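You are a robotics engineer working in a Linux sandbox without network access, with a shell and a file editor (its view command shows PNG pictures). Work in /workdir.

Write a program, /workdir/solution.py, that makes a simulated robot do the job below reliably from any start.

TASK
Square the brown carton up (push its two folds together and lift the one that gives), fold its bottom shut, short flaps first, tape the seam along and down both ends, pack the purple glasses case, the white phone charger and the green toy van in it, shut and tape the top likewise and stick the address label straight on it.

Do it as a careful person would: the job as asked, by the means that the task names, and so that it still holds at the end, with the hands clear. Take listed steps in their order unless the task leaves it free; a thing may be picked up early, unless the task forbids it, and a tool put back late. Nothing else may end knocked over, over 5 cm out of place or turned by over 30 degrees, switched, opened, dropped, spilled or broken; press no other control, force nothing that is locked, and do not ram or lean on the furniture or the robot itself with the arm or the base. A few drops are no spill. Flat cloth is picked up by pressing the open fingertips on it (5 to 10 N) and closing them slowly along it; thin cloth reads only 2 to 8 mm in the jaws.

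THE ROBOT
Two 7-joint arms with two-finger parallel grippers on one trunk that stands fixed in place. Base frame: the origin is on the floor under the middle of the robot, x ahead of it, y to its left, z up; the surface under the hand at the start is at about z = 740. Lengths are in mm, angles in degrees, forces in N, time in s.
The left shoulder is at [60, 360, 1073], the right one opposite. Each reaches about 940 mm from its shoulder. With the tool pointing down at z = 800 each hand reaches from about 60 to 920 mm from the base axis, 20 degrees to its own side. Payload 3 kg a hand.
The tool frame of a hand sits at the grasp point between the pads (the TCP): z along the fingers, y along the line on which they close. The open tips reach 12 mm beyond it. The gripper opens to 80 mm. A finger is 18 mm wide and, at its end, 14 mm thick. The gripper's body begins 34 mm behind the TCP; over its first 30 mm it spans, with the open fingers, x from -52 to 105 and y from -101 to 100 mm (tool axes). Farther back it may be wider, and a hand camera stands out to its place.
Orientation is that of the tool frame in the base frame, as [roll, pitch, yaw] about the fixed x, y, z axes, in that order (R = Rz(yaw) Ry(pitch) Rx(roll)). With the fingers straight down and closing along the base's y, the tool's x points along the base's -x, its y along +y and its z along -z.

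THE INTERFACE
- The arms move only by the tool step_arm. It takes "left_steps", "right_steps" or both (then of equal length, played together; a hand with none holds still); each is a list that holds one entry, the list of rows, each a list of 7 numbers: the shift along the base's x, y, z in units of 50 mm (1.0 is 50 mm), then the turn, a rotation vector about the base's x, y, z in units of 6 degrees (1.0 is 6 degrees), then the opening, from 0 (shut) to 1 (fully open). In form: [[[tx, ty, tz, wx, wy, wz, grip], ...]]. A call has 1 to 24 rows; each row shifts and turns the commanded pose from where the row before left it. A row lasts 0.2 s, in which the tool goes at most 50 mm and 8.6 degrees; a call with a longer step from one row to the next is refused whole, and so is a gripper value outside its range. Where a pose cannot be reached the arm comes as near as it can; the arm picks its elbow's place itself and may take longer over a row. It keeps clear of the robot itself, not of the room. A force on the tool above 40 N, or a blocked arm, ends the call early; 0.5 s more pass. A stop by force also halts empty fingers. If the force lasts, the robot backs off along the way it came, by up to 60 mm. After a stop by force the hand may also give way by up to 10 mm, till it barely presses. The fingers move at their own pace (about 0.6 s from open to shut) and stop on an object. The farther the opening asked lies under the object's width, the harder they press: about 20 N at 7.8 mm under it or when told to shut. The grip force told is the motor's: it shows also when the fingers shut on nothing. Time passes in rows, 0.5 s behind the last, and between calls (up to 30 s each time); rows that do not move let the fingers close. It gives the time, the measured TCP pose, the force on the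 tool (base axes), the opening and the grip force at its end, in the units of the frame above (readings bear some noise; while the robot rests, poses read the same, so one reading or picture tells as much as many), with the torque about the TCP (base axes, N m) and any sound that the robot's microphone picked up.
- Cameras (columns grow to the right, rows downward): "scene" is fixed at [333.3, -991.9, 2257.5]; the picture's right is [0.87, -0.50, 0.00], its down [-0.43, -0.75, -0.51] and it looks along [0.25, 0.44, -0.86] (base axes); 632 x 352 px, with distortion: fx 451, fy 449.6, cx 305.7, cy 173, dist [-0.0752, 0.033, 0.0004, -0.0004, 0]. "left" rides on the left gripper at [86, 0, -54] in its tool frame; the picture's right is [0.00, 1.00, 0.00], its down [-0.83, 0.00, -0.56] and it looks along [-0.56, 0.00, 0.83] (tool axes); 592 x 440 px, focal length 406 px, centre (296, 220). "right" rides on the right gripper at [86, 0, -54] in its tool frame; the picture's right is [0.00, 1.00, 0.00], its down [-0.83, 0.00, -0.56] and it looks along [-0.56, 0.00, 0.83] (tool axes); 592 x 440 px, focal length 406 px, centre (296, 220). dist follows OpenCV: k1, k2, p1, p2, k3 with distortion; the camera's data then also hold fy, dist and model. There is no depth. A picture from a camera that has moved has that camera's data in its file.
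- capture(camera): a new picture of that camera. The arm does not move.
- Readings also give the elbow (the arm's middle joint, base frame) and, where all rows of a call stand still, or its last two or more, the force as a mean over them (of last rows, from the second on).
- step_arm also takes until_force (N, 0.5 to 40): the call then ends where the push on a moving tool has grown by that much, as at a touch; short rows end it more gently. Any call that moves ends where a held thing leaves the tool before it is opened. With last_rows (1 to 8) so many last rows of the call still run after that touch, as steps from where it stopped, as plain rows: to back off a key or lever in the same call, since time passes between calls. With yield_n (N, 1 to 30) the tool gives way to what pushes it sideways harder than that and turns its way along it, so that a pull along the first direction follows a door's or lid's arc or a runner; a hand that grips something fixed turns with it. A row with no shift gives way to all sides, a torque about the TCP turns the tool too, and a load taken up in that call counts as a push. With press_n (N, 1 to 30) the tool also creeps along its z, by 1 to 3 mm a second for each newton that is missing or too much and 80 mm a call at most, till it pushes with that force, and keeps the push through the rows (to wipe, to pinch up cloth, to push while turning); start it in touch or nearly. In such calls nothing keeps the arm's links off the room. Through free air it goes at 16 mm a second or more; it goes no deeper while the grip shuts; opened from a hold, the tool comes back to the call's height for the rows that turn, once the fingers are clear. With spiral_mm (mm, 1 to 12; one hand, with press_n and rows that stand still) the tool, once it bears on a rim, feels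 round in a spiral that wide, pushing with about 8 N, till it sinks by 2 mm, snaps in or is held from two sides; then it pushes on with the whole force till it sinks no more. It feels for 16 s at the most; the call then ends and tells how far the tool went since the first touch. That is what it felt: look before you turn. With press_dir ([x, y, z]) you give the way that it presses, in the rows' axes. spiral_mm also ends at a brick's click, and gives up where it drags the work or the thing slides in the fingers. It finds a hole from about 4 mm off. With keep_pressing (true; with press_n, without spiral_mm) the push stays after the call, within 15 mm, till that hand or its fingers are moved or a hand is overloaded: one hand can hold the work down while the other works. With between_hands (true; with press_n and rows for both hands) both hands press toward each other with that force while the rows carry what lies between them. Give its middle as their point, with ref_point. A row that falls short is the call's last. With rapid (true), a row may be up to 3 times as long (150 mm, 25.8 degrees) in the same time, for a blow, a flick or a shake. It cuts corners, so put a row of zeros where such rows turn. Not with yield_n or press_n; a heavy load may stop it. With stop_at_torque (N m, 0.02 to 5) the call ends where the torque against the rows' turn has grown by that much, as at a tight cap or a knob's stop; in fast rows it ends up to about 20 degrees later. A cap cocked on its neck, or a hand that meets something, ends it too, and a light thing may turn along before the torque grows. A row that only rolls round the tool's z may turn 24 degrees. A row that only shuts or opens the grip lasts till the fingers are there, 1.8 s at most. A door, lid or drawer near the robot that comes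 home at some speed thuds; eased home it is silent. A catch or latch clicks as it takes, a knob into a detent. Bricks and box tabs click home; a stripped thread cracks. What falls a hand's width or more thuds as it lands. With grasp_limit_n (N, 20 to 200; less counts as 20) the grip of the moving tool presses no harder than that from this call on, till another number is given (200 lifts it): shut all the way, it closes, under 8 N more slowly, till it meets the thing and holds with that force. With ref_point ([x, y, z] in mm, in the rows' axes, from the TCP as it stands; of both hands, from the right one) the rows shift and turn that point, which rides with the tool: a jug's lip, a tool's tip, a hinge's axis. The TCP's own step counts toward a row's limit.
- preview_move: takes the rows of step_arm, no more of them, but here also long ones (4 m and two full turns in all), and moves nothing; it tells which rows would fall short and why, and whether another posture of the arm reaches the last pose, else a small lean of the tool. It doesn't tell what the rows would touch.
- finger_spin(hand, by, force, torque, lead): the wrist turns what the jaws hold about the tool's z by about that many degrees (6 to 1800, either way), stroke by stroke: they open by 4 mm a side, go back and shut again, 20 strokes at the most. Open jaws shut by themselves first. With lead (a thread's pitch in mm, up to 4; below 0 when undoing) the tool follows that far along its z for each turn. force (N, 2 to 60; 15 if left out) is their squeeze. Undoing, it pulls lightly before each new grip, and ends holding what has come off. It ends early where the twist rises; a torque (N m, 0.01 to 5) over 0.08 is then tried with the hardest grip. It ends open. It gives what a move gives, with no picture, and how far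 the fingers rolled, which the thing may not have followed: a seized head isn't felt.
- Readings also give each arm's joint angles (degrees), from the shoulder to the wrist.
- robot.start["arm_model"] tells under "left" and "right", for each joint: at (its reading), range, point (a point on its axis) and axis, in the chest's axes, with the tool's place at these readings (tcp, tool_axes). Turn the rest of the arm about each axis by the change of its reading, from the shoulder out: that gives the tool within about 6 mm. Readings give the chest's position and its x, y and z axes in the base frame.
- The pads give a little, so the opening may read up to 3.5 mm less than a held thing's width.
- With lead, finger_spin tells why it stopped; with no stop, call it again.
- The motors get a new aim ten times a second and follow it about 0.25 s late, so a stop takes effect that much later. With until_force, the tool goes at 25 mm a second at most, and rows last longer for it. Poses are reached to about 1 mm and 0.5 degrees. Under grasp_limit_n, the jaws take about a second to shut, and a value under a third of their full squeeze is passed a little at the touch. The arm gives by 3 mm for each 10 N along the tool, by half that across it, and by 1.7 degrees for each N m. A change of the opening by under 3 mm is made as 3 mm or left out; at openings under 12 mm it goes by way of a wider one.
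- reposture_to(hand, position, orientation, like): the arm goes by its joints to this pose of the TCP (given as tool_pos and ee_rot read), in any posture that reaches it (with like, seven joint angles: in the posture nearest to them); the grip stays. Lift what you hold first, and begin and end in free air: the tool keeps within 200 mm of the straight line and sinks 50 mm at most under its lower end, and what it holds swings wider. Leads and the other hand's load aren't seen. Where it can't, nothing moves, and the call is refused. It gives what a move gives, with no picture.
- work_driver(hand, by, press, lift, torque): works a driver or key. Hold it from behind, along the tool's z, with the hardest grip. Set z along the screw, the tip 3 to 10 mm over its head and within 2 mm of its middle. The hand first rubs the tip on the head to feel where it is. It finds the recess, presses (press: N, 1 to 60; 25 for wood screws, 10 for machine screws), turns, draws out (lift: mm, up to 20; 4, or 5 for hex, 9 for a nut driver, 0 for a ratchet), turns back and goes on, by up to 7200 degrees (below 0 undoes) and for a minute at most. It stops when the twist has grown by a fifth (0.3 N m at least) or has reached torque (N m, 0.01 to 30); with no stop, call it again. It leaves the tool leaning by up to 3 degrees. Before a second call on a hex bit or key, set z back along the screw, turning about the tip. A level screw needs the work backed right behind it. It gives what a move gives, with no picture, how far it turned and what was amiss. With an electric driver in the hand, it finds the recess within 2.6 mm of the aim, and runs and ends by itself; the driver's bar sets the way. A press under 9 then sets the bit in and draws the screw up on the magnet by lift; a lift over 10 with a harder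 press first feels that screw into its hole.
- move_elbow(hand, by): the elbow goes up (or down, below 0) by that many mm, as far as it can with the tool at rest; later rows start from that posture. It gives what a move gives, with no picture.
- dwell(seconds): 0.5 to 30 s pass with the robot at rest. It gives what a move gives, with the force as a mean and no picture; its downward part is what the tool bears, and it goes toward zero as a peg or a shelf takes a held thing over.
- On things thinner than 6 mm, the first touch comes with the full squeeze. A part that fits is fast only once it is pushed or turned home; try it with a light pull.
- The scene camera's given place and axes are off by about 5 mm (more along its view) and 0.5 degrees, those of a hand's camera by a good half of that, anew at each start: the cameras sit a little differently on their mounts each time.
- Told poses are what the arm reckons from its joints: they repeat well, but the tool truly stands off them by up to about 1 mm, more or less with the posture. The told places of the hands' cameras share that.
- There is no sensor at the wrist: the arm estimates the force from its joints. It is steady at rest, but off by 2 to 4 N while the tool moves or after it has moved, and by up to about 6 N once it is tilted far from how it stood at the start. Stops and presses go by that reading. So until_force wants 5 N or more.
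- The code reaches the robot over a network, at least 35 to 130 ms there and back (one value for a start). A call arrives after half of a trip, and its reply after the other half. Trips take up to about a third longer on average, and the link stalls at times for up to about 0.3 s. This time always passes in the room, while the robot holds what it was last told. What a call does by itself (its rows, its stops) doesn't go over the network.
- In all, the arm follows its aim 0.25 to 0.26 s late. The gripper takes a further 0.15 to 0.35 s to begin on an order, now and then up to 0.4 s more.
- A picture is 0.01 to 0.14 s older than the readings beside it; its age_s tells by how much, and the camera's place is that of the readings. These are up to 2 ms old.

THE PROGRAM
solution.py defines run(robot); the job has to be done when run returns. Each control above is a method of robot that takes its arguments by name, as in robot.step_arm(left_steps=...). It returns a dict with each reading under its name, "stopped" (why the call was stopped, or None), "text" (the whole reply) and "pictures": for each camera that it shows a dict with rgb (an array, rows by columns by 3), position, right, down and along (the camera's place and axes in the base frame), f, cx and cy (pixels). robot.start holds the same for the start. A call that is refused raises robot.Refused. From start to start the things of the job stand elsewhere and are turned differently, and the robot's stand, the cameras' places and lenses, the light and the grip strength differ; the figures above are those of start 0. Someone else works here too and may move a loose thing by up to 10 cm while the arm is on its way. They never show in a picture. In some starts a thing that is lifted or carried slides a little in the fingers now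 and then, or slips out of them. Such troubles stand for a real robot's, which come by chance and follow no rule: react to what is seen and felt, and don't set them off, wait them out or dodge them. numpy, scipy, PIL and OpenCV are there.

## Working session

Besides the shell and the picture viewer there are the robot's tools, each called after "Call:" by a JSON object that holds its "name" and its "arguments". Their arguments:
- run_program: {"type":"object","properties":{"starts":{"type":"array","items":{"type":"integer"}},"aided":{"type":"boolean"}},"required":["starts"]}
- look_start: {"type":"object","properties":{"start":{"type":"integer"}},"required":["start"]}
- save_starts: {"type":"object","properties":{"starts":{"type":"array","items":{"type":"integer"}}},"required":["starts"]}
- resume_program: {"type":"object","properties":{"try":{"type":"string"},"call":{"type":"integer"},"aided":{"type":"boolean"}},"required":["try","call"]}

Start 0 reads:
clock: 0.0
left_tool_pos: [584.4, 177.6, 1084.1]
left_ee_rot: [179.9, 0.1, 180.0]
left_ft_force: [0.0, 0.0, 0.0]
left_wrist_torque: [0.0, 0.0, 0.0]
left_finger_gap: 80.0
left_grasp_force: 0.2
left_joint angles: [12.9, 0.7, 6.3, 115.8, -0.2, 63.5, 19.3]
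left_elbow: [141.9, 332.1, 1388.0]
right_tool_pos: [585.7, -347.2, 1043.3]
right_ee_rot: [180.0, 0.0, -180.0]
right_ft_force: [0.0, 0.0, 0.0]
right_wrist_torque: [0.0, 0.0, 0.0]
right_finger_gap: 80.0
right_grasp_force: 0.1
right_joint angles: [2.1, -2.0, -0.7, 125.2, 0.0, 56.8, 1.5]
right_elbow: [131.1, -358.0, 1392.0]
chest position: [-0.2, -0.1, 1072.9]
chest axes: [[1.0, -0.0004, 0.0], [0.0004, 1.0, 0.0], [0.0, 0.0, 1.0]]
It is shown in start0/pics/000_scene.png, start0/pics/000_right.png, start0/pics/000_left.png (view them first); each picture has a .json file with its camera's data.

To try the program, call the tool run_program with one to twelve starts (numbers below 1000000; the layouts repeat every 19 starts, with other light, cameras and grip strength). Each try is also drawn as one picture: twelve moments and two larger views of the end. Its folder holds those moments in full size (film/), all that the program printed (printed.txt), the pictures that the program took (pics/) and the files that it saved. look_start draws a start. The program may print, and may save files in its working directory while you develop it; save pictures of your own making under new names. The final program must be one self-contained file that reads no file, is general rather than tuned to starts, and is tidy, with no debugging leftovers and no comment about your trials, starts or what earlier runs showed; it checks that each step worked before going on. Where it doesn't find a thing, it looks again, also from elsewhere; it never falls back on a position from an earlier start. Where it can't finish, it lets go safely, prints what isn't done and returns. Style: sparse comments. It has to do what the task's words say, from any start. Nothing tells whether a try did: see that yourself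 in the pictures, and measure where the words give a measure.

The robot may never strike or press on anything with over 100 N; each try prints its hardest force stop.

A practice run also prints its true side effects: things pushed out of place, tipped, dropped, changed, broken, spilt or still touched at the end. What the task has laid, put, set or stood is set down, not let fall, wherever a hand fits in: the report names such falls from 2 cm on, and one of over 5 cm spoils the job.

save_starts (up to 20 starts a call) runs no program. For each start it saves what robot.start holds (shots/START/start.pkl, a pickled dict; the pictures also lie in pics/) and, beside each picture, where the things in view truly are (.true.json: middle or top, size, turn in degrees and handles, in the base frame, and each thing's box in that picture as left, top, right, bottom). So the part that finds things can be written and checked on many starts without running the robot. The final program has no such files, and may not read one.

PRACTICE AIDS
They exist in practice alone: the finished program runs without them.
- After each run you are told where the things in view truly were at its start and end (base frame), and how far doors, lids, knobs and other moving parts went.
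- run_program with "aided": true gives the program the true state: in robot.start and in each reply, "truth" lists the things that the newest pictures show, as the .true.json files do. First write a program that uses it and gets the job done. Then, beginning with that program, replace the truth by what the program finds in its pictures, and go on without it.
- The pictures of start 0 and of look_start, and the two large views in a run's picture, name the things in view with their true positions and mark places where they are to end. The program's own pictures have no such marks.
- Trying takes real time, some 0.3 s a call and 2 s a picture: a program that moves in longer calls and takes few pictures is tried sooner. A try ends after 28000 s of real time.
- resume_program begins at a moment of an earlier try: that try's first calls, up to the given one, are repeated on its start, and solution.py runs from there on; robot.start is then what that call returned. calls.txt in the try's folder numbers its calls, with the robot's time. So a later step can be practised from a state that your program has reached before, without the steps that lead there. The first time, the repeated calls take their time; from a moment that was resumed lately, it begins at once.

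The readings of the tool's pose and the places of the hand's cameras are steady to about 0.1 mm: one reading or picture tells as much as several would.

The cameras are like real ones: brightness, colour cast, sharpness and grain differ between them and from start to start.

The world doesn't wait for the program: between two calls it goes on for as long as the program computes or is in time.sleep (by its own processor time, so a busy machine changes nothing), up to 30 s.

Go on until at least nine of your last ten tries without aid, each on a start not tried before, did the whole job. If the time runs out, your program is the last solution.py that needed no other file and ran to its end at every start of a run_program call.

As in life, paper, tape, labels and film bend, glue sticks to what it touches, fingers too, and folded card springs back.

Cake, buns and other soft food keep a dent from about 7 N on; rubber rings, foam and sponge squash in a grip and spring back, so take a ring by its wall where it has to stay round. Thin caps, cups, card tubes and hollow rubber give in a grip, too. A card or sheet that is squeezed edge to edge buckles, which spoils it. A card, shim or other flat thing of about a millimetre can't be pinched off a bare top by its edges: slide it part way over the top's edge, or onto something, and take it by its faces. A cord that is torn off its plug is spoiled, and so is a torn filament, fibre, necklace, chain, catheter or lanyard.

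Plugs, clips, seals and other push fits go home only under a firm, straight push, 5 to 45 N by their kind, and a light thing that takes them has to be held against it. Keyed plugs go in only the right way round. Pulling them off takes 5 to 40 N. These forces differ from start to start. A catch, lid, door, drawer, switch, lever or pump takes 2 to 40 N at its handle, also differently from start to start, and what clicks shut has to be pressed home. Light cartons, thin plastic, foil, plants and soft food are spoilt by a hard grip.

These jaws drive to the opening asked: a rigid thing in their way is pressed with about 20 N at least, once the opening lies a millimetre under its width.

```bash
cd /workdir; ls -laR . | head -50; cat start0/pics/*.json; nproc; free -g; python3 -V
```

```text
.:
total 16
drwxr-xr-x  4 agent agent 4096 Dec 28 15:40 .
drwxr-xr-x 22 root  root  4096 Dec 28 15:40 ..
drwxr-xr-x  2 agent agent 4096 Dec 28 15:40 pics
drwxr-xr-x  3 agent agent 4096 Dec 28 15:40 start0

./pics:
total 8
drwxr-xr-x 2 agent agent 4096 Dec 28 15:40 .
drwxr-xr-x 4 agent agent 4096 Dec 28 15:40 ..

./start0:
total 12
drwxr-xr-x 3 agent agent 4096 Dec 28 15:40 .
drwxr-xr-x 4 agent agent 4096 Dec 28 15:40 ..
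drwxr-xr-x 2 agent agent 4096 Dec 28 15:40 pics

./start0/pics:
total 988
drwxr-xr-x 2 agent agent   4096 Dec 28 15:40 .
drwxr-xr-x 3 agent agent   4096 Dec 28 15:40 ..
-rw-r--r-- 1 agent agent    193 Jan  1  1970 000_left.json
-rw-r--r-- 1 agent agent 333731 Jan  1  1970 000_left.png
-rw-r--r-- 1 agent agent    195 Jan  1  1970 000_right.json
-rw-r--r-- 1 agent agent 309540 Jan  1  1970 000_right.png
-rw-r--r-- 1 agent agent    273 Jan  1  1970 000_scene.json
-rw-r--r-- 1 agent agent 342852 Jan  1  1970 000_scene.png
{"position": [498.5, 176.6, 1137.2], "right": [0.0006, 1.0, 0.0007], "down": [0.8263, -0.0008, 0.5632], "along": [0.5632, 0.0002, -0.8263], "f": 406.1, "cx": 296.0, "cy": 220.0, "age_s": 0.031}{"position": [500.3, -347.2, 1096.3], "right": [0.0002, 1.0, -0.0012], "down": [0.8274, 0.0005, 0.5615], "along": [0.5615, -0.0012, -0.8274], "f": 406.1, "cx": 296.0, "cy": 220.0, "age_s": 0.036}{"position": [333.3, -991.9, 2257.5], "right": [0.8675, -0.4974, 0.0], "down": [-0.4277, -0.7461, -0.5104], "along": [0.2538, 0.4428, -0.86], "f": 451.0, "cx": 305.7, "cy": 173.0, "fy": 449.6, "dist": [-0.0752, 0.033, 0.0004, -0.0004, 0], "model": "radial", "age_s": 0.108}2
               total        used        free      shared  buff/cache   available
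Mem:               3           0           3           0           0           3
Swap:              0           0           0
Python 3.13.15
```

View /workdir/start0/pics/000_scene.png

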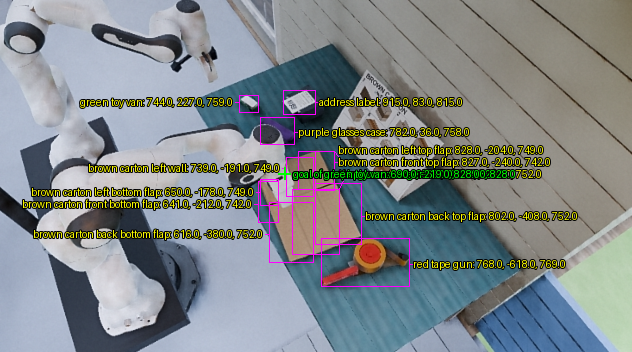

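View /workdir/start0/pics/000_left.png

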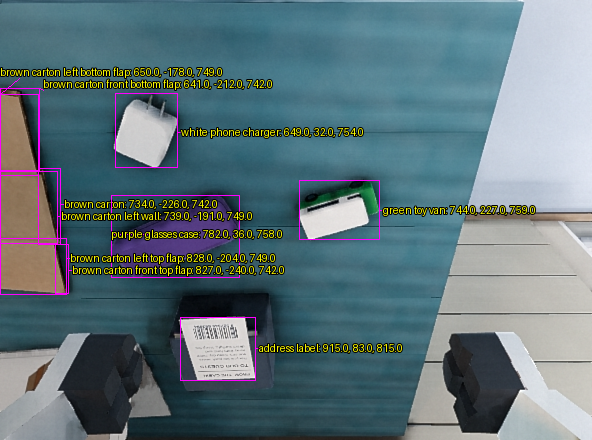

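View /workdir/start0/pics/000_right.png

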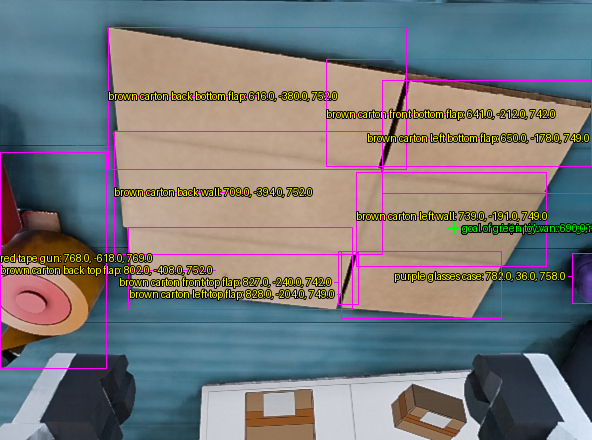

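Call:
{"name": "save_starts", "arguments": {"starts": [0,1,2,3,4,5,6,7,8,9,10,11,12,13,14,15,16,17,18]}}

```text
shots/0: start.pkl, pics/000_scene.true.json, pics/000_right.true.json, pics/000_left.true.json
shots/1: start.pkl, pics/000_scene.true.json, pics/000_right.true.json, pics/000_left.true.json
shots/2: start.pkl, pics/000_scene.true.json, pics/000_right.true.json, pics/000_left.true.json
shots/3: start.pkl, pics/000_scene.true.json, pics/000_right.true.json, pics/000_left.true.json
shots/4: start.pkl, pics/000_scene.true.json, pics/000_right.true.json, pics/000_left.true.json
shots/5: start.pkl, pics/000_scene.true.json, pics/000_right.true.json, pics/000_left.true.json
shots/6: start.pkl, pics/000_scene.true.json, pics/000_right.true.json, pics/000_left.true.json
shots/7: start.pkl, pics/000_scene.true.json, pics/000_right.true.json, pics/000_left.true.json
shots/8: start.pkl, pics/000_scene.true.json, pics/000_right.true.json, pics/000_left.true.json
shots/9: start.pkl, pics/000_scene.true.json, pics/000_right.true.json, pics/000_left.true.json
shots/10: start.pkl, pics/000_scene.true.json, pics/000_right.true.json, pics/000_left.true.json
shots/11: start.pkl, pics/000_scene.true.json, pics/000_right.true.json, pics/000_left.true.json
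shots/12: start.pkl, pics/000_scene.true.json, pics/000_right.true.json, pics/000_left.true.json
shots/13: start.pkl, pics/000_scene.true.json, pics/000_right.true.json, pics/000_left.true.json
shots/14: start.pkl, pics/000_scene.true.json, pics/000_right.true.json, pics/000_left.true.json
shots/15: start.pkl, pics/000_scene.true.json, pics/000_right.true.json, pics/000_left.true.json
shots/16: start.pkl, pics/000_scene.true.json, pics/000_right.true.json, pics/000_left.true.json
shots/17: start.pkl, pics/000_scene.true.json, pics/000_right.true.json, pics/000_left.true.json
shots/18: start.pkl, pics/000_scene.true.json, pics/000_right.true.json, pics/000_left.true.json
```

```bash
cd /workdir; ls -R shots/0; python3 -c "
import json,pickle,pprint
for c in ['scene','left','right']:
    d=json.load(open(f'shots/0/pics/000_{c}.true.json'))
    print(c)
    if isinstance(d,list):
        for x in d: print('  ',x)
    else: pprint.pprint(d,width=200)
s=pickle.load(open('shots/0/start.pkl','rb'))
for k,v in s.items():
    if k=='pictures':
        for c,p in v.items(): print(c,{a:(b if a!='rgb' else b.shape) for a,b in p.items()})
    else: print(k,repr(v))
"; pip list 2>/dev/null
```

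```text
shots/0:
pics
start.pkl

shots/0/pics:
000_left.json
000_left.png
000_left.true.json
000_right.json
000_right.png
000_right.true.json
000_scene.json
000_scene.png
000_scene.true.json
scene
{'things': [{'centre': [734.0, -226.0, 742.0], 'foot_top_z': [740.0, 743.0], 'name': 'brown carton', 'size': [240.0, 101.0, 4.0], 'tilt': 0, 'yaw': -98.0},
            {'box': [260, 117, 294, 144], 'centre': [782.0, 36.0, 758.0], 'foot_top_z': [740.0, 776.0], 'name': 'purple glasses case', 'size': [150.0, 54.0, 36.0], 'tilt': 0, 'yaw': 115.0},
            {'name': 'brown carton inside', 'size': [228.0, 158.0], 'top': [690.0, -219.0, 828.0], 'yaw': -98.0},
            {'centre': [649.0, 32.0, 754.0], 'foot_top_z': [740.0, 768.0], 'name': 'white phone charger', 'size': [46.0, 68.0, 28.0], 'tilt': 0, 'yaw': 61.0},
            {'box': [239, 95, 258, 112], 'centre': [744.0, 227.0, 759.0], 'foot_top_z': [740.0, 778.0], 'name': 'green toy van', 'size': [84.0, 39.0, 38.0], 'tilt': 0, 'yaw': 109.0},
            {'box': [283, 90, 315, 114], 'centre': [915.0, 83.0, 815.0], 'foot_top_z': [814.0, 816.0], 'name': 'address label', 'size': [76.0, 114.0, 0.0], 'tilt': 0, 'yaw': -87.0},
            {'axis': [-0.15, -0.99, 0.0],
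             'box': [269, 202, 313, 262],
             'centre': [616.0, -380.0, 752.0],
             'handles': [[576.0, -414.0, 752.0]],
             'moves': 'turns',
             'name': 'brown carton back bottom flap',
             'now': 0.0,
             'pivot': [659.0, -386.0, 752.0],
             'shut_open': [90.0, 0.0]},
            {'axis': [-0.99, 0.15, 0.0],
             'box': [292, 189, 339, 254],
             'centre': [709.0, -394.0, 752.0],
             'moves': 'turns',
             'name': 'brown carton back wall',
             'now': 178.0,
             'pivot': [692.0, -513.0, 750.0],
             'shut_open': [90.0, 0.0]},
            {'axis': [0.15, 0.99, 0.0],
             'box': [258, 181, 278, 222],
             'centre': [641.0, -212.0, 742.0],
             'handles': [[613.0, -168.0, 742.0]],
             'moves': 'turns',
             'name': 'brown carton front bottom flap',
             'now': 0.0,
             'pivot': [684.0, -218.0, 742.0],
             'shut_open': [90.0, 0.0]},
            {'axis': [-0.15, -0.99, 0.03],
             'box': [260, 179, 278, 205],
             'centre': [650.0, -178.0, 749.0],
             'handles': [[612.0, -200.0, 750.0]],
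             'moves': 'turns',
             'name': 'brown carton left bottom flap',
             'now': 0.0,
             'pivot': [693.0, -184.0, 749.0],
             'shut_open': [90.0, 0.0]},
            {'axis': [-0.99, 0.15, 0.0],
             'box': [286, 157, 313, 196],
             'centre': [739.0, -191.0, 749.0],
             'moves': 'turns',
             'name': 'brown carton left wall',
             'now': 2.0,
             'pivot': [727.0, -275.0, 750.0],
             'shut_open': [90.0, 0.0]},
            {'axis': [0.15, 0.99, 0.0],
             'box': [315, 183, 361, 244],
             'centre': [802.0, -408.0, 752.0],
             'handles': [[836.0, -413.0, 752.0]],
             'moves': 'turns',
             'name': 'brown carton back top flap',
             'now': 0.0,
             'pivot': [759.0, -401.0, 752.0],
             'shut_open': [90.0, 0.0]},
            {'axis': [-0.15, -0.99, 0.0],
             'box': [315, 151, 334, 190],
             'centre': [827.0, -240.0, 742.0],
             'handles': [[861.0, -245.0, 742.0]],
             'moves': 'turns',
             'name': 'brown carton front top flap',
             'now': 0.0,
             'pivot': [784.0, -233.0, 742.0],
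             'shut_open': [90.0, 0.0]},
            {'axis': [0.15, 0.99, -0.03],
             'box': [298, 151, 334, 189],
             'centre': [828.0, -204.0, 749.0],
             'handles': [[863.0, -209.0, 749.0]],
             'moves': 'turns',
             'name': 'brown carton left top flap',
             'now': 0.0,
             'pivot': [786.0, -198.0, 749.0],
             'shut_open': [90.0, 0.0]},
            {'box': [321, 238, 409, 286],
             'centre': [768.0, -618.0, 769.0],
             'foot_top_z': [740.0, 798.0],
             'handles': [[673.0, -623.0, 769.0]],
             'name': 'red tape gun',
             'size': [307.0, 125.0, 58.0],
             'tilt': 0,
             'yaw': -8.0}],
 'time_s': 0.0}
left
{'things': [{'box': [38, 168, 60, 244], 'centre': [734.0, -226.0, 742.0], 'foot_top_z': [740.0, 743.0], 'name': 'brown carton', 'size': [240.0, 101.0, 4.0], 'tilt': 0, 'yaw': -98.0},
            {'box': [111, 195, 239, 277], 'centre': [782.0, 36.0, 758.0], 'foot_top_z': [740.0, 776.0], 'name': 'purple glasses case', 'size': [150.0, 54.0, 36.0], 'tilt': 0, 'yaw': 115.0},
            {'name': 'brown carton inside', 'size': [228.0, 158.0], 'top': [690.0, -219.0, 828.0], 'yaw': -98.0},
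            {'box': [115, 93, 177, 167], 'centre': [649.0, 32.0, 754.0], 'foot_top_z': [740.0, 768.0], 'name': 'white phone charger', 'size': [46.0, 68.0, 28.0], 'tilt': 0, 'yaw': 61.0},
            {'box': [299, 180, 379, 239], 'centre': [744.0, 227.0, 759.0], 'foot_top_z': [740.0, 778.0], 'name': 'green toy van', 'size': [84.0, 39.0, 38.0], 'tilt': 0, 'yaw': 109.0},
            {'box': [180, 317, 255, 380], 'centre': [915.0, 83.0, 815.0], 'foot_top_z': [814.0, 816.0], 'name': 'address label', 'size': [76.0, 114.0, 0.0], 'tilt': 0, 'yaw': -87.0},
            {'axis': [-0.15, -0.99, 0.0],
             'centre': [616.0, -380.0, 752.0],
             'handles': [[576.0, -414.0, 752.0]],
             'moves': 'turns',
             'name': 'brown carton back bottom flap',
             'now': 0.0,
             'pivot': [659.0, -386.0, 752.0],
             'shut_open': [90.0, 0.0]},
            {'axis': [-0.99, 0.15, 0.0], 'centre': [709.0, -394.0, 752.0], 'moves': 'turns', 'name': 'brown carton back wall', 'now': 178.0, 'pivot': [692.0, -513.0, 750.0], 'shut_open': [90.0, 0.0]},
            {'axis': [0.15, 0.99, 0.0],
             'box': [0, 88, 39, 170],
             'centre': [641.0, -212.0, 742.0],
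             'handles': [[613.0, -168.0, 742.0]],
             'moves': 'turns',
             'name': 'brown carton front bottom flap',
             'now': 0.0,
             'pivot': [684.0, -218.0, 742.0],
             'shut_open': [90.0, 0.0]},
            {'axis': [-0.15, -0.99, 0.03],
             'box': [0, 94, 38, 175],
             'centre': [650.0, -178.0, 749.0],
             'handles': [[612.0, -200.0, 750.0]],
             'moves': 'turns',
             'name': 'brown carton left bottom flap',
             'now': 0.0,
             'pivot': [693.0, -184.0, 749.0],
             'shut_open': [90.0, 0.0]},
            {'axis': [-0.99, 0.15, 0.0],
             'box': [0, 171, 57, 243],
             'centre': [739.0, -191.0, 749.0],
             'moves': 'turns',
             'name': 'brown carton left wall',
             'now': 2.0,
             'pivot': [727.0, -275.0, 750.0],
             'shut_open': [90.0, 0.0]},
            {'axis': [0.15, 0.99, 0.0],
             'centre': [802.0, -408.0, 752.0],
             'handles': [[836.0, -413.0, 752.0]],
             'moves': 'turns',
             'name': 'brown carton back top flap',
             'now': 0.0,
             'pivot': [759.0, -401.0, 752.0],
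             'shut_open': [90.0, 0.0]},
            {'axis': [-0.15, -0.99, 0.0],
             'box': [55, 244, 68, 293],
             'centre': [827.0, -240.0, 742.0],
             'handles': [[861.0, -245.0, 742.0]],
             'moves': 'turns',
             'name': 'brown carton front top flap',
             'now': 0.0,
             'pivot': [784.0, -233.0, 742.0],
             'shut_open': [90.0, 0.0]},
            {'axis': [0.15, 0.99, -0.03],
             'box': [0, 238, 66, 294],
             'centre': [828.0, -204.0, 749.0],
             'handles': [[863.0, -209.0, 749.0]],
             'moves': 'turns',
             'name': 'brown carton left top flap',
             'now': 0.0,
             'pivot': [786.0, -198.0, 749.0],
             'shut_open': [90.0, 0.0]},
            {'centre': [768.0, -618.0, 769.0], 'foot_top_z': [740.0, 798.0], 'handles': [[673.0, -623.0, 769.0]], 'name': 'red tape gun', 'size': [307.0, 125.0, 58.0], 'tilt': 0, 'yaw': -8.0}],
 'time_s': 0.0}
right
{'things': [{'centre': [734.0, -226.0, 742.0], 'foot_top_z': [740.0, 743.0], 'name': 'brown carton', 'size': [240.0, 101.0, 4.0], 'tilt': 0, 'yaw': -98.0},
            {'box': [572, 253, 592, 303], 'centre': [782.0, 36.0, 758.0], 'foot_top_z': [740.0, 776.0], 'name': 'purple glasses case', 'size': [150.0, 54.0, 36.0], 'tilt': 0, 'yaw': 115.0},
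            {'name': 'brown carton inside', 'size': [228.0, 158.0], 'top': [690.0, -219.0, 828.0], 'yaw': -98.0},
            {'centre': [649.0, 32.0, 754.0], 'foot_top_z': [740.0, 768.0], 'name': 'white phone charger', 'size': [46.0, 68.0, 28.0], 'tilt': 0, 'yaw': 61.0},
            {'centre': [744.0, 227.0, 759.0], 'foot_top_z': [740.0, 778.0], 'name': 'green toy van', 'size': [84.0, 39.0, 38.0], 'tilt': 0, 'yaw': 109.0},
            {'centre': [915.0, 83.0, 815.0], 'foot_top_z': [814.0, 816.0], 'name': 'address label', 'size': [76.0, 114.0, 0.0], 'tilt': 0, 'yaw': -87.0},
            {'axis': [-0.15, -0.99, 0.0],
             'box': [108, 27, 406, 169],
             'centre': [616.0, -380.0, 752.0],
             'handles': [[576.0, -414.0, 752.0]],
             'moves': 'turns',
             'name': 'brown carton back bottom flap',
             'now': 0.0,
             'pivot': [659.0, -386.0, 752.0],
             'shut_open': [90.0, 0.0]},
            {'axis': [-0.99, 0.15, 0.0],
             'box': [114, 131, 382, 254],
             'centre': [709.0, -394.0, 752.0],
             'moves': 'turns',
             'name': 'brown carton back wall',
             'now': 178.0,
             'pivot': [692.0, -513.0, 750.0],
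             'shut_open': [90.0, 0.0]},
            {'axis': [0.15, 0.99, 0.0],
             'box': [326, 59, 591, 166],
             'centre': [641.0, -212.0, 742.0],
             'handles': [[613.0, -168.0, 742.0]],
             'moves': 'turns',
             'name': 'brown carton front bottom flap',
             'now': 0.0,
             'pivot': [684.0, -218.0, 742.0],
             'shut_open': [90.0, 0.0]},
            {'axis': [-0.15, -0.99, 0.03],
             'box': [382, 80, 592, 193],
             'centre': [650.0, -178.0, 749.0],
             'handles': [[612.0, -200.0, 750.0]],
             'moves': 'turns',
             'name': 'brown carton left bottom flap',
             'now': 0.0,
             'pivot': [693.0, -184.0, 749.0],
             'shut_open': [90.0, 0.0]},
            {'axis': [-0.99, 0.15, 0.0],
             'box': [356, 172, 546, 266],
             'centre': [739.0, -191.0, 749.0],
             'moves': 'turns',
             'name': 'brown carton left wall',
             'now': 2.0,
             'pivot': [727.0, -275.0, 750.0],
             'shut_open': [90.0, 0.0]},
            {'axis': [0.15, 0.99, 0.0],
             'box': [128, 227, 352, 309],
             'centre': [802.0, -408.0, 752.0],
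             'handles': [[836.0, -413.0, 752.0]],
             'moves': 'turns',
             'name': 'brown carton back top flap',
             'now': 0.0,
             'pivot': [759.0, -401.0, 752.0],
             'shut_open': [90.0, 0.0]},
            {'axis': [-0.15, -0.99, 0.0],
             'box': [338, 251, 358, 304],
             'centre': [827.0, -240.0, 742.0],
             'handles': [[861.0, -245.0, 742.0]],
             'moves': 'turns',
             'name': 'brown carton front top flap',
             'now': 0.0,
             'pivot': [784.0, -233.0, 742.0],
             'shut_open': [90.0, 0.0]},
            {'axis': [0.15, 0.99, -0.03],
             'box': [341, 251, 501, 318],
             'centre': [828.0, -204.0, 749.0],
             'handles': [[863.0, -209.0, 749.0]],
             'moves': 'turns',
             'name': 'brown carton left top flap',
             'now': 0.0,
             'pivot': [786.0, -198.0, 749.0],
             'shut_open': [90.0, 0.0]},
            {'box': [0, 152, 106, 368],
             'centre': [768.0, -618.0, 769.0],
             'foot_top_z': [740.0, 798.0],
             'handles': [[673.0, -623.0, 769.0]],
             'name': 'red tape gun',
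             'size': [307.0, 125.0, 58.0],
             'tilt': 0,
             'yaw': -8.0}],
 'time_s': 0.0}
stopped None
text 'clock: 0.0\nleft_tool_pos: [584.4, 177.6, 1084.1]\nleft_ee_rot: [179.9, 0.1, 180.0]\nleft_ft_force: [0.0, 0.0, 0.0]\nleft_wrist_torque: [0.0, 0.0, 0.0]\nleft_finger_gap: 80.0\nleft_grasp_force: 0.2\nleft_joint angles: [12.9, 0.7, 6.3, 115.8, -0.2, 63.5, 19.3]\nleft_elbow: [141.9, 332.1, 1388.0]\nright_tool_pos: [585.7, -347.2, 1043.3]\nright_ee_rot: [180.0, 0.0, -180.0]\nright_ft_force: [0.0, 0.0, 0.0]\nright_wrist_torque: [0.0, 0.0, 0.0]\nright_finger_gap: 80.0\nright_grasp_force: 0.1\nright_joint angles: [2.1, -2.0, -0.7, 125.2, 0.0, 56.8, 1.5]\nright_elbow: [131.1, -358.0, 1392.0]\nchest position: [-0.2, -0.1, 1072.9]\nchest axes: [[1.0, -0.0004, 0.0], [0.0004, 1.0, 0.0], [0.0, 0.0, 1.0]]'
clock 0.0
left_tool_pos [584.4, 177.6, 1084.1]
left_ee_rot [179.9, 0.1, 180.0]
left_ft_force [0.0, 0.0, 0.0]
left_wrist_torque [0.0, 0.0, 0.0]
left_finger_gap 80.0
left_grasp_force 0.2
left_joint angles [12.9, 0.7, 6.3, 115.8, -0.2, 63.5, 19.3]
left_elbow [141.9, 332.1, 1388.0]
right_tool_pos [585.7, -347.2, 1043.3]
right_ee_rot [180.0, 0.0, -180.0]
right_ft_force [0.0, 0.0, 0.0]
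right_wrist_torque [0.0, 0.0, 0.0]
right_finger_gap 80.0
right_grasp_force 0.1
right_joint angles [2.1, -2.0, -0.7, 125.2, 0.0, 56.8, 1.5]
right_elbow [131.1, -358.0, 1392.0]
chest position [-0.2, -0.1, 1072.9]
chest axes [[1.0, -0.0004, 0.0], [0.0004, 1.0, 0.0], [0.0, 0.0, 1.0]]
scene {'position': array([ 333.3, -991.9, 2257.5]), 'right': array([ 0.8675, -0.4974,  0.    ]), 'down': array([-0.4277, -0.7461, -0.5104]), 'along': array([ 0.2538,  0.4428, -0.86  ]), 'f': 451.0, 'cx': 305.7, 'cy': 173.0, 'fy': 449.6, 'dist': array([-0.0752,  0.033 ,  0.0004, -0.0004,  0.    ]), 'model': 'radial', 'age_s': 0.108, 'rgb': (352, 632, 3)}
right {'position': array([ 500.3, -347.2, 1096.3]), 'right': array([ 2.0e-04,  1.0e+00, -1.2e-03]), 'down': array([8.274e-01, 5.000e-04, 5.615e-01]), 'along': array([ 0.5615, -0.0012, -0.8274]), 'f': 406.1, 'cx': 296.0, 'cy': 220.0, 'age_s': 0.036, 'rgb': (440, 592, 3)}
left {'position': array([ 498.5,  176.6, 1137.2]), 'right': array([6.e-04, 1.e+00, 7.e-04]), 'down': array([ 8.263e-01, -8.000e-04,  5.632e-01]), 'along': array([ 5.632e-01,  2.000e-04, -8.263e-01]), 'f': 406.1, 'cx': 296.0, 'cy': 220.0, 'age_s': 0.031, 'rgb': (440, 592, 3)}
arm_model {'left': {'at': [12.88, 0.69, 6.34, 115.76, -0.25, 63.48, 19.31], 'range': [[-164.0, 164.0], [-99.0, 99.0], [-164.0, 164.0], [6.0, 174.0], [-164.0, 164.0], [-33.0, 179.0], [-209.0, 119.0]], 'point': [[60.0, 360.0, 0.0], [60.0, 360.0, 0.0], [63.7, 359.2, 316.0], [141.6, 332.0, 315.0], [500.9, 206.6, 217.8], [500.9, 206.6, 217.8], [584.2, 177.6, 111.0]], 'axis': [[0.0, 0.0, -1.0], [0.2229, 0.9748, 0.0], [-0.0118, 0.0027, -0.9999], [0.3292, 0.9443, -0.0013], [-0.8453, 0.2953, 0.4453], [0.331, 0.9436, 0.0025], [-0.0021, -0.0019, 1.0]], 'slides': [False, False, False, False, False, False, False], 'tcp': [584.4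, 177.8, 11.0], 'tool_axes': [[-1.0, 0.0004, -0.0021], [0.0004, 1.0, 0.0019], [0.0021, 0.0019, -1.0]]}, 'right': {'at': [2.07, -1.98, -0.65, 125.19, -0.03, 56.78, 1.45], 'range': [[-164.0, 164.0], [-99.0, 99.0], [-164.0, 164.0], [6.0, 174.0], [-164.0, 164.0], [-33.0, 179.0], [-209.0, 119.0]], 'point': [[60.0, -360.0, 0.0], [60.0, -360.0, 0.0], [49.1, -360.4, 315.8], [131.5, -358.4, 318.7], [497.9, -349.2, 177.3], [497.9, -349.2, 177.3], [585.9, -347.0, 70.3]], 'axis': [[0.0, 0.0, 1.0], [-0.0361, 0.9993, 0.0], [-0.0345, -0.0012, 0.9994], [-0.0248, 0.9997, 0.0004], [0.8364, 0.0209, -0.5478], [-0.025, 0.9997, 0.0], [0.0001, 0.0, -1.0]], 'slides': [False, False, False, False, False, False, False], 'tcp': [585.9, -347.0, -29.7], 'tool_axes': [[-1.0, 0.0003, -0.0001], [0.0003, 1.0, 0.0], [0.0001, 0.0, -1.0]]}}
```

```bash
cd /workdir; python3 -c "
import json,pickle
import numpy as np
from PIL import Image
for i in range(19):
    s=pickle.load(open(f'shots/{i}/start.pkl','rb'))
    T={}
    for c in ['scene','left','right']:
        for t in json.load(open(f'shots/{i}/pics/000_{c}.true.json'))['things']: T[t['name']]=t
    print(i,'L',s['left_tool_pos'],'R',s['right_tool_pos'],s['pictures']['scene']['position'])
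    for n,t in T.items():
        if 'flap' in n or 'wall' in n: continue
        print('     ',n,t.get('centre',t.get('top')),t['size'],t['yaw'],t.get('foot_top_z',''),t.get('handles',''))
ims=[pickle.load(open(f'shots/{i}/start.pkl','rb'))['pictures']['scene']['rgb'] for i in range(19)]
print([i.shape for i in ims])
for k in range(2):
    M=Image.new('RGB',(632*3,352*3))
    for j,im in enumerate(ims[k*9:k*9+9]): M.paste(Image.fromarray(im),(632*(j%3),352*(j//3)))
    M.save(f'pics/m{k}.png')
"; python3 -c "import numpy,scipy,cv2,PIL;print(numpy.__version__,scipy.__version__,cv2.__version__,PIL.__version__)"
```

```text
0 L [584.4, 177.6, 1084.1] R [585.7, -347.2, 1043.3] [ 333.3 -991.9 2257.5]
      brown carton [734.0, -226.0, 742.0] [240.0, 101.0, 4.0] -98.0 [740.0, 743.0] 
      purple glasses case [782.0, 36.0, 758.0] [150.0, 54.0, 36.0] 115.0 [740.0, 776.0] 
      brown carton inside [690.0, -219.0, 828.0] [228.0, 158.0] -98.0  
      white phone charger [649.0, 32.0, 754.0] [46.0, 68.0, 28.0] 61.0 [740.0, 768.0] 
      green toy van [744.0, 227.0, 759.0] [84.0, 39.0, 38.0] 109.0 [740.0, 778.0] 
      address label [915.0, 83.0, 815.0] [76.0, 114.0, 0.0] -87.0 [814.0, 816.0] 
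      red tape gun [768.0, -618.0, 769.0] [307.0, 125.0, 58.0] -8.0 [740.0, 798.0] [[673.0, -623.0, 769.0]]
1 L [604.6, 202.3, 1041.6] R [559.6, -312.5, 1075.6] [ 589.8 -714.7 1582.2]
      brown carton [753.0, -230.0, 742.0] [240.0, 101.0, 4.0] -80.0 [740.0, 743.0] 
      purple glasses case [601.0, -3.0, 758.0] [150.0, 54.0, 36.0] -114.0 [740.0, 776.0] 
      brown carton inside [709.0, -237.0, 828.0] [228.0, 158.0] -80.0  
      white phone charger [724.0, 218.0, 754.0] [46.0, 68.0, 28.0] 82.0 [740.0, 768.0] 
      green toy van [729.0, 80.0, 759.0] [84.0, 39.0, 38.0] -132.0 [740.0, 778.0] 
      address label [860.0, 94.0, 815.0] [76.0, 114.0, 0.0] -101.0 [814.0, 816.0] 
      label feeder [886.0, 89.0, 777.0] [120.0, 118.0, 75.0] -101.0 [740.0, 815.0] 
2 L [632.3, 242.6, 1053.8] R [529.6, -315.1, 1023.2] [ 515.5 -642.1 1607.2]
      purple glasses case [773.0, 156.0, 758.0] [150.0, 54.0, 36.0] -98.0 [740.0, 776.0] 
      brown carton inside [628.0, -192.0, 828.0] [228.0, 158.0] -85.0  
      white phone charger [628.0, 61.0, 754.0] [46.0, 68.0, 28.0] -18.0 [740.0, 768.0] 
      green toy van [662.0, 226.0, 759.0] [84.0, 39.0, 38.0] -12.0 [740.0, 778.0] 
      address label [879.0, 119.0, 815.0] [76.0, 114.0, 0.0] -81.0 [814.0, 816.0] 
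      label feeder [905.0, 123.0, 777.0] [120.0, 118.0, 75.0] -81.0 [740.0, 815.0] 
3 L [540.7, 148.8, 1004.4] R [543.9, -231.7, 1007.8] [ 499.3 -768.7 1518.1]
      brown carton [735.0, -185.0, 742.0] [240.0, 101.0, 4.0] -90.0 [740.0, 743.0] 
      purple glasses case [772.0, 22.0, 758.0] [150.0, 54.0, 36.0] 69.0 [740.0, 776.0] 
      brown carton inside [690.0, -185.0, 828.0] [228.0, 158.0] -90.0  
      white phone charger [627.0, 19.0, 754.0] [46.0, 68.0, 28.0] -128.0 [740.0, 768.0] 
      green toy van [809.0, 180.0, 759.0] [84.0, 39.0, 38.0] 50.0 [740.0, 778.0] 
      address label [875.0, 55.0, 815.0] [76.0, 114.0, 0.0] -90.0 [814.0, 816.0] 
4 L [523.2, 163.1, 1022.2] R [519.7, -326.6, 1009.9] [ -92.8 -825.3 1581.6]
      brown carton [668.0, -214.0, 742.0] [240.0, 101.0, 4.0] -89.0 [740.0, 743.0] 
      purple glasses case [645.0, 13.0, 758.0] [150.0, 54.0, 36.0] 10.0 [740.0, 776.0] 
      brown carton inside [624.0, -215.0, 828.0] [228.0, 158.0] -89.0  
      white phone charger [663.0, 119.0, 754.0] [46.0, 68.0, 28.0] -102.0 [740.0, 768.0] 
      green toy van [670.0, 193.0, 759.0] [84.0, 39.0, 38.0] -166.0 [740.0, 778.0] 
      address label [815.0, 106.0, 815.0] [76.0, 114.0, 0.0] -102.0 [814.0, 816.0] 
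      label feeder [841.0, 101.0, 777.0] [120.0, 118.0, 75.0] -102.0 [740.0, 815.0] 
5 L [643.4, 201.0, 1016.3] R [481.9, -297.5, 1020.5] [ 667.3 -854.1 1456.3]
      purple glasses case [750.0, 209.0, 758.0] [150.0, 54.0, 36.0] 165.0 [740.0, 776.0] 
      brown carton inside [690.0, -185.0, 828.0] [228.0, 158.0] -90.0  
      white phone charger [586.0, 60.0, 754.0] [46.0, 68.0, 28.0] -84.0 [740.0, 768.0] 
      green toy van [751.0, -32.0, 759.0] [84.0, 39.0, 38.0] 0.0 [740.0, 778.0] 
      address label [875.0, 55.0, 815.0] [76.0, 114.0, 0.0] -90.0 [814.0, 816.0] 
      label feeder [901.0, 55.0, 777.0] [120.0, 118.0, 75.0] -90.0 [740.0, 815.0] 
6 L [515.1, 129.0, 1012.5] R [471.8, -348.4, 1057.4] [ 422.2 -705.  1627.5]
      brown carton [735.0, -285.0, 742.0] [240.0, 101.0, 4.0] -90.0 [740.0, 743.0] 
      purple glasses case [706.0, -63.0, 758.0] [150.0, 54.0, 36.0] -179.0 [740.0, 776.0] 
      brown carton inside [690.0, -285.0, 828.0] [228.0, 158.0] -90.0  
      white phone charger [687.0, 76.0, 754.0] [46.0, 68.0, 28.0] 103.0 [740.0, 768.0] 
      green toy van [788.0, 75.0, 759.0] [84.0, 39.0, 38.0] 22.0 [740.0, 778.0] 
      address label [875.0, -45.0, 815.0] [76.0, 114.0, 0.0] -90.0 [814.0, 816.0] 
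7 L [600.4, 249.3, 1056.9] R [446.7, -291.8, 1008.1] [ 319.  -660.8 1504.1]
      purple glasses case [629.0, 53.0, 758.0] [150.0, 54.0, 36.0] 166.0 [740.0, 776.0] 
      brown carton inside [682.0, -203.0, 828.0] [228.0, 158.0] -107.0  
      white phone charger [634.0, 162.0, 754.0] [46.0, 68.0, 28.0] -127.0 [740.0, 768.0] 
      green toy van [776.0, 132.0, 759.0] [84.0, 39.0, 38.0] 7.0 [740.0, 778.0] 
      address label [907.0, 40.0, 815.0] [76.0, 114.0, 0.0] -121.0 [814.0, 816.0] 
8 L [603.6, 180.3, 999.1] R [493.0, -244.5, 985.7] [  400.4 -1032.6  1820.1]
      brown carton [749.0, -199.0, 742.0] [240.0, 101.0, 4.0] -110.0 [740.0, 743.0] 
      purple glasses case [655.0, 12.0, 758.0] [150.0, 54.0, 36.0] 13.0 [740.0, 776.0] 
      brown carton inside [707.0, -183.0, 828.0] [228.0, 158.0] -110.0  
      white phone charger [642.0, 143.0, 754.0] [46.0, 68.0, 28.0] 14.0 [740.0, 768.0] 
      green toy van [785.0, 108.0, 759.0] [84.0, 39.0, 38.0] 24.0 [740.0, 778.0] 
      address label [894.0, 23.0, 815.0] [76.0, 114.0, 0.0] -81.0 [814.0, 816.0] 
      label feeder [919.0, 28.0, 777.0] [120.0, 118.0, 75.0] -81.0 [740.0, 815.0] 
9 L [602.4, 197.3, 1003.6] R [585.8, -381.9, 1041.1] [ 579.7 -881.9 1398.6]
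      brown carton [735.0, -185.0, 742.0] [240.0, 101.0, 4.0] -90.0 [740.0, 743.0] 
      purple glasses case [675.0, 5.0, 758.0] [150.0, 54.0, 36.0] 2.0 [740.0, 776.0] 
      brown carton inside [690.0, -185.0, 828.0] [228.0, 158.0] -90.0  
      white phone charger [598.0, 195.0, 754.0] [46.0, 68.0, 28.0] 123.0 [740.0, 768.0] 
      green toy van [699.0, 145.0, 759.0] [84.0, 39.0, 38.0] -99.0 [740.0, 778.0] 
      address label [875.0, 55.0, 815.0] [76.0, 114.0, 0.0] -90.0 [814.0, 816.0] 
      red tape gun [749.0, -596.0, 769.0] [307.0, 125.0, 58.0] 10.0 [740.0, 798.0] [[660.0, -630.0, 769.0]]
10 L [555.5, 162.3, 1080.7] R [534.1, -275.8, 1078.9] [ 498.2 -806.3 1560.9]
      brown carton [740.0, -227.0, 742.0] [240.0, 101.0, 4.0] -81.0 [740.0, 743.0] 
      purple glasses case [644.0, -7.0, 758.0] [150.0, 54.0, 36.0] 17.0 [740.0, 776.0] 
      brown carton inside [696.0, -234.0, 828.0] [228.0, 158.0] -81.0  
      white phone charger [675.0, 161.0, 754.0] [46.0, 68.0, 28.0] 162.0 [740.0, 768.0] 
      green toy van [782.0, 77.0, 759.0] [84.0, 39.0, 38.0] 70.0 [740.0, 778.0] 
      address label [888.0, 115.0, 815.0] [76.0, 114.0, 0.0] -76.0 [814.0, 816.0] 
11 L [598.4, 281.9, 1018.8] R [469.7, -218.4, 998.5] [ 645.9 -814.6 1461.6]
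      purple glasses case [647.0, 77.0, 758.0] [150.0, 54.0, 36.0] -8.0 [740.0, 776.0] 
      brown carton inside [654.0, -120.0, 828.0] [228.0, 158.0] -100.0  
      white phone charger [618.0, 172.0, 754.0] [46.0, 68.0, 28.0] -45.0 [740.0, 768.0] 
      green toy van [703.0, 211.0, 759.0] [84.0, 39.0, 38.0] -92.0 [740.0, 778.0] 
      address label [885.0, 97.0, 815.0] [76.0, 114.0, 0.0] -96.0 [814.0, 816.0] 
12 L [579.9, 117.3, 1065.4] R [575.9, -347.9, 1061.2] [  477.6 -1211.7  1670.3]
      brown carton [670.0, -220.0, 742.0] [240.0, 101.0, 4.0] -92.0 [740.0, 743.0] 
      purple glasses case [660.0, -13.0, 758.0] [150.0, 54.0, 36.0] 12.0 [740.0, 776.0] 
      brown carton inside [626.0, -218.0, 828.0] [228.0, 158.0] -92.0  
      white phone charger [681.0, 91.0, 754.0] [46.0, 68.0, 28.0] 157.0 [740.0, 768.0] 
      green toy van [654.0, 221.0, 759.0] [84.0, 39.0, 38.0] -148.0 [740.0, 778.0] 
      address label [864.0, 43.0, 815.0] [76.0, 114.0, 0.0] -73.0 [814.0, 816.0] 
13 L [664.7, 217.2, 1045.6] R [577.1, -221.4, 1040.6] [ 634.  -641.4 1609.5]
      brown carton [735.0, -180.0, 742.0] [240.0, 101.0, 4.0] -111.0 [740.0, 743.0] 
      purple glasses case [659.0, 89.0, 758.0] [150.0, 54.0, 36.0] 126.0 [740.0, 776.0] 
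      brown carton inside [693.0, -164.0, 828.0] [228.0, 158.0] -111.0  
      white phone charger [743.0, 290.0, 754.0] [46.0, 68.0, 28.0] -79.0 [740.0, 768.0] 
      green toy van [632.0, 232.0, 759.0] [84.0, 39.0, 38.0] -151.0 [740.0, 778.0] 
      address label [797.0, 100.0, 815.0] [76.0, 114.0, 0.0] -96.0 [814.0, 816.0] 
      label feeder [823.0, 98.0, 777.0] [120.0, 118.0, 75.0] -96.0 [740.0, 815.0] 
14 L [477.4, 246.0, 1087.1] R [485.4, -202.6, 1080.8] [ 417.9 -886.1 1801.1]
      brown carton [687.0, -119.0, 742.0] [240.0, 101.0, 4.0] -85.0 [740.0, 743.0] 
      purple glasses case [726.0, 109.0, 758.0] [150.0, 54.0, 36.0] -27.0 [740.0, 776.0] 
      brown carton inside [642.0, -123.0, 828.0] [228.0, 158.0] -85.0  
      white phone charger [753.0, 244.0, 754.0] [46.0, 68.0, 28.0] -110.0 [740.0, 768.0] 
      green toy van [836.0, 256.0, 759.0] [84.0, 39.0, 38.0] 99.0 [740.0, 778.0] 
      address label [952.0, 202.0, 815.0] [76.0, 114.0, 0.0] -100.0 [814.0, 816.0] 
15 L [633.8, 115.5, 1057.7] R [499.8, -264.3, 1069.8] [ 402.5 -783.3 1510.7]
      brown carton [735.0, -235.0, 742.0] [240.0, 101.0, 4.0] -90.0 [740.0, 743.0] 
      purple glasses case [675.0, -45.0, 758.0] [150.0, 54.0, 36.0] 2.0 [740.0, 776.0] 
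      brown carton inside [690.0, -235.0, 828.0] [228.0, 158.0] -90.0  
      white phone charger [695.0, 33.0, 754.0] [46.0, 68.0, 28.0] 5.0 [740.0, 768.0] 
      green toy van [696.0, 146.0, 759.0] [84.0, 39.0, 38.0] 132.0 [740.0, 778.0] 
      address label [875.0, 5.0, 815.0] [76.0, 114.0, 0.0] -90.0 [814.0, 816.0] 
      label feeder [901.0, 5.0, 777.0] [120.0, 118.0, 75.0] -90.0 [740.0, 815.0] 
16 L [662.0, 133.4, 1052.4] R [486.9, -345.7, 1054.7] [ 472.1 -859.5 1509.8]
      brown carton [693.0, -227.0, 742.0] [240.0, 101.0, 4.0] -64.0 [740.0, 743.0] 
      purple glasses case [657.0, -10.0, 758.0] [150.0, 54.0, 36.0] -11.0 [740.0, 776.0] 
      brown carton inside [653.0, -246.0, 828.0] [228.0, 158.0] -64.0  
      white phone charger [638.0, 228.0, 754.0] [46.0, 68.0, 28.0] 46.0 [740.0, 768.0] 
      green toy van [722.0, 131.0, 759.0] [84.0, 39.0, 38.0] 5.0 [740.0, 778.0] 
      address label [843.0, 54.0, 815.0] [76.0, 114.0, 0.0] -120.0 [814.0, 816.0] 
      label feeder [866.0, 41.0, 777.0] [120.0, 118.0, 75.0] -120.0 [740.0, 815.0] 
17 L [422.2, 573.1, 1013.6] R [510.2, -434.9, 1019.9] [ 249.7  693.5 1630.5]
      brown carton [735.0, -285.0, 742.0] [240.0, 101.0, 4.0] -90.0 [740.0, 743.0] 
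      purple glasses case [737.0, 104.0, 758.0] [150.0, 54.0, 36.0] -166.0 [740.0, 776.0] 
      brown carton inside [690.0, -285.0, 828.0] [228.0, 158.0] -90.0  
      white phone charger [680.0, -72.0, 754.0] [46.0, 68.0, 28.0] -105.0 [740.0, 768.0] 
      green toy van [781.0, -38.0, 759.0] [84.0, 39.0, 38.0] -8.0 [740.0, 778.0] 
      address label [875.0, -45.0, 815.0] [76.0, 114.0, 0.0] -90.0 [814.0, 816.0] 
      red tape gun [749.0, -696.0, 769.0] [307.0, 125.0, 58.0] 10.0 [740.0, 798.0] [[660.0, -729.0, 769.0]]
18 L [607.7, 136.6, 995.1] R [552.9, -332.9, 1002.4] [ 504.9 -811.1 1620. ]
      brown carton [702.0, -264.0, 742.0] [240.0, 101.0, 4.0] -80.0 [740.0, 743.0] 
      purple glasses case [759.0, -33.0, 758.0] [150.0, 54.0, 36.0] 22.0 [740.0, 776.0] 
      brown carton inside [658.0, -272.0, 828.0] [228.0, 158.0] -80.0  
      white phone charger [594.0, -55.0, 754.0] [46.0, 68.0, 28.0] 34.0 [740.0, 768.0] 
      green toy van [735.0, 140.0, 759.0] [84.0, 39.0, 38.0] 68.0 [740.0, 778.0] 
      address label [892.0, 65.0, 815.0] [76.0, 114.0, 0.0] -90.0 [814.0, 816.0] 
      label feeder [918.0, 65.0, 777.0] [120.0, 118.0, 75.0] -90.0 [740.0, 815.0] 
[(352, 632, 3), (352, 632, 3), (352, 632, 3), (352, 632, 3), (352, 632, 3), (352, 632, 3), (352, 632, 3), (352, 632, 3), (352, 632, 3), (352, 632, 3), (352, 632, 3), (352, 632, 3), (352, 632, 3), (352, 632, 3), (352, 632, 3), (352, 632, 3), (352, 632, 3), (352, 632, 3), (352, 632, 3)]
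2.3.5 1.16.1 4.12.0 12.3.0
```

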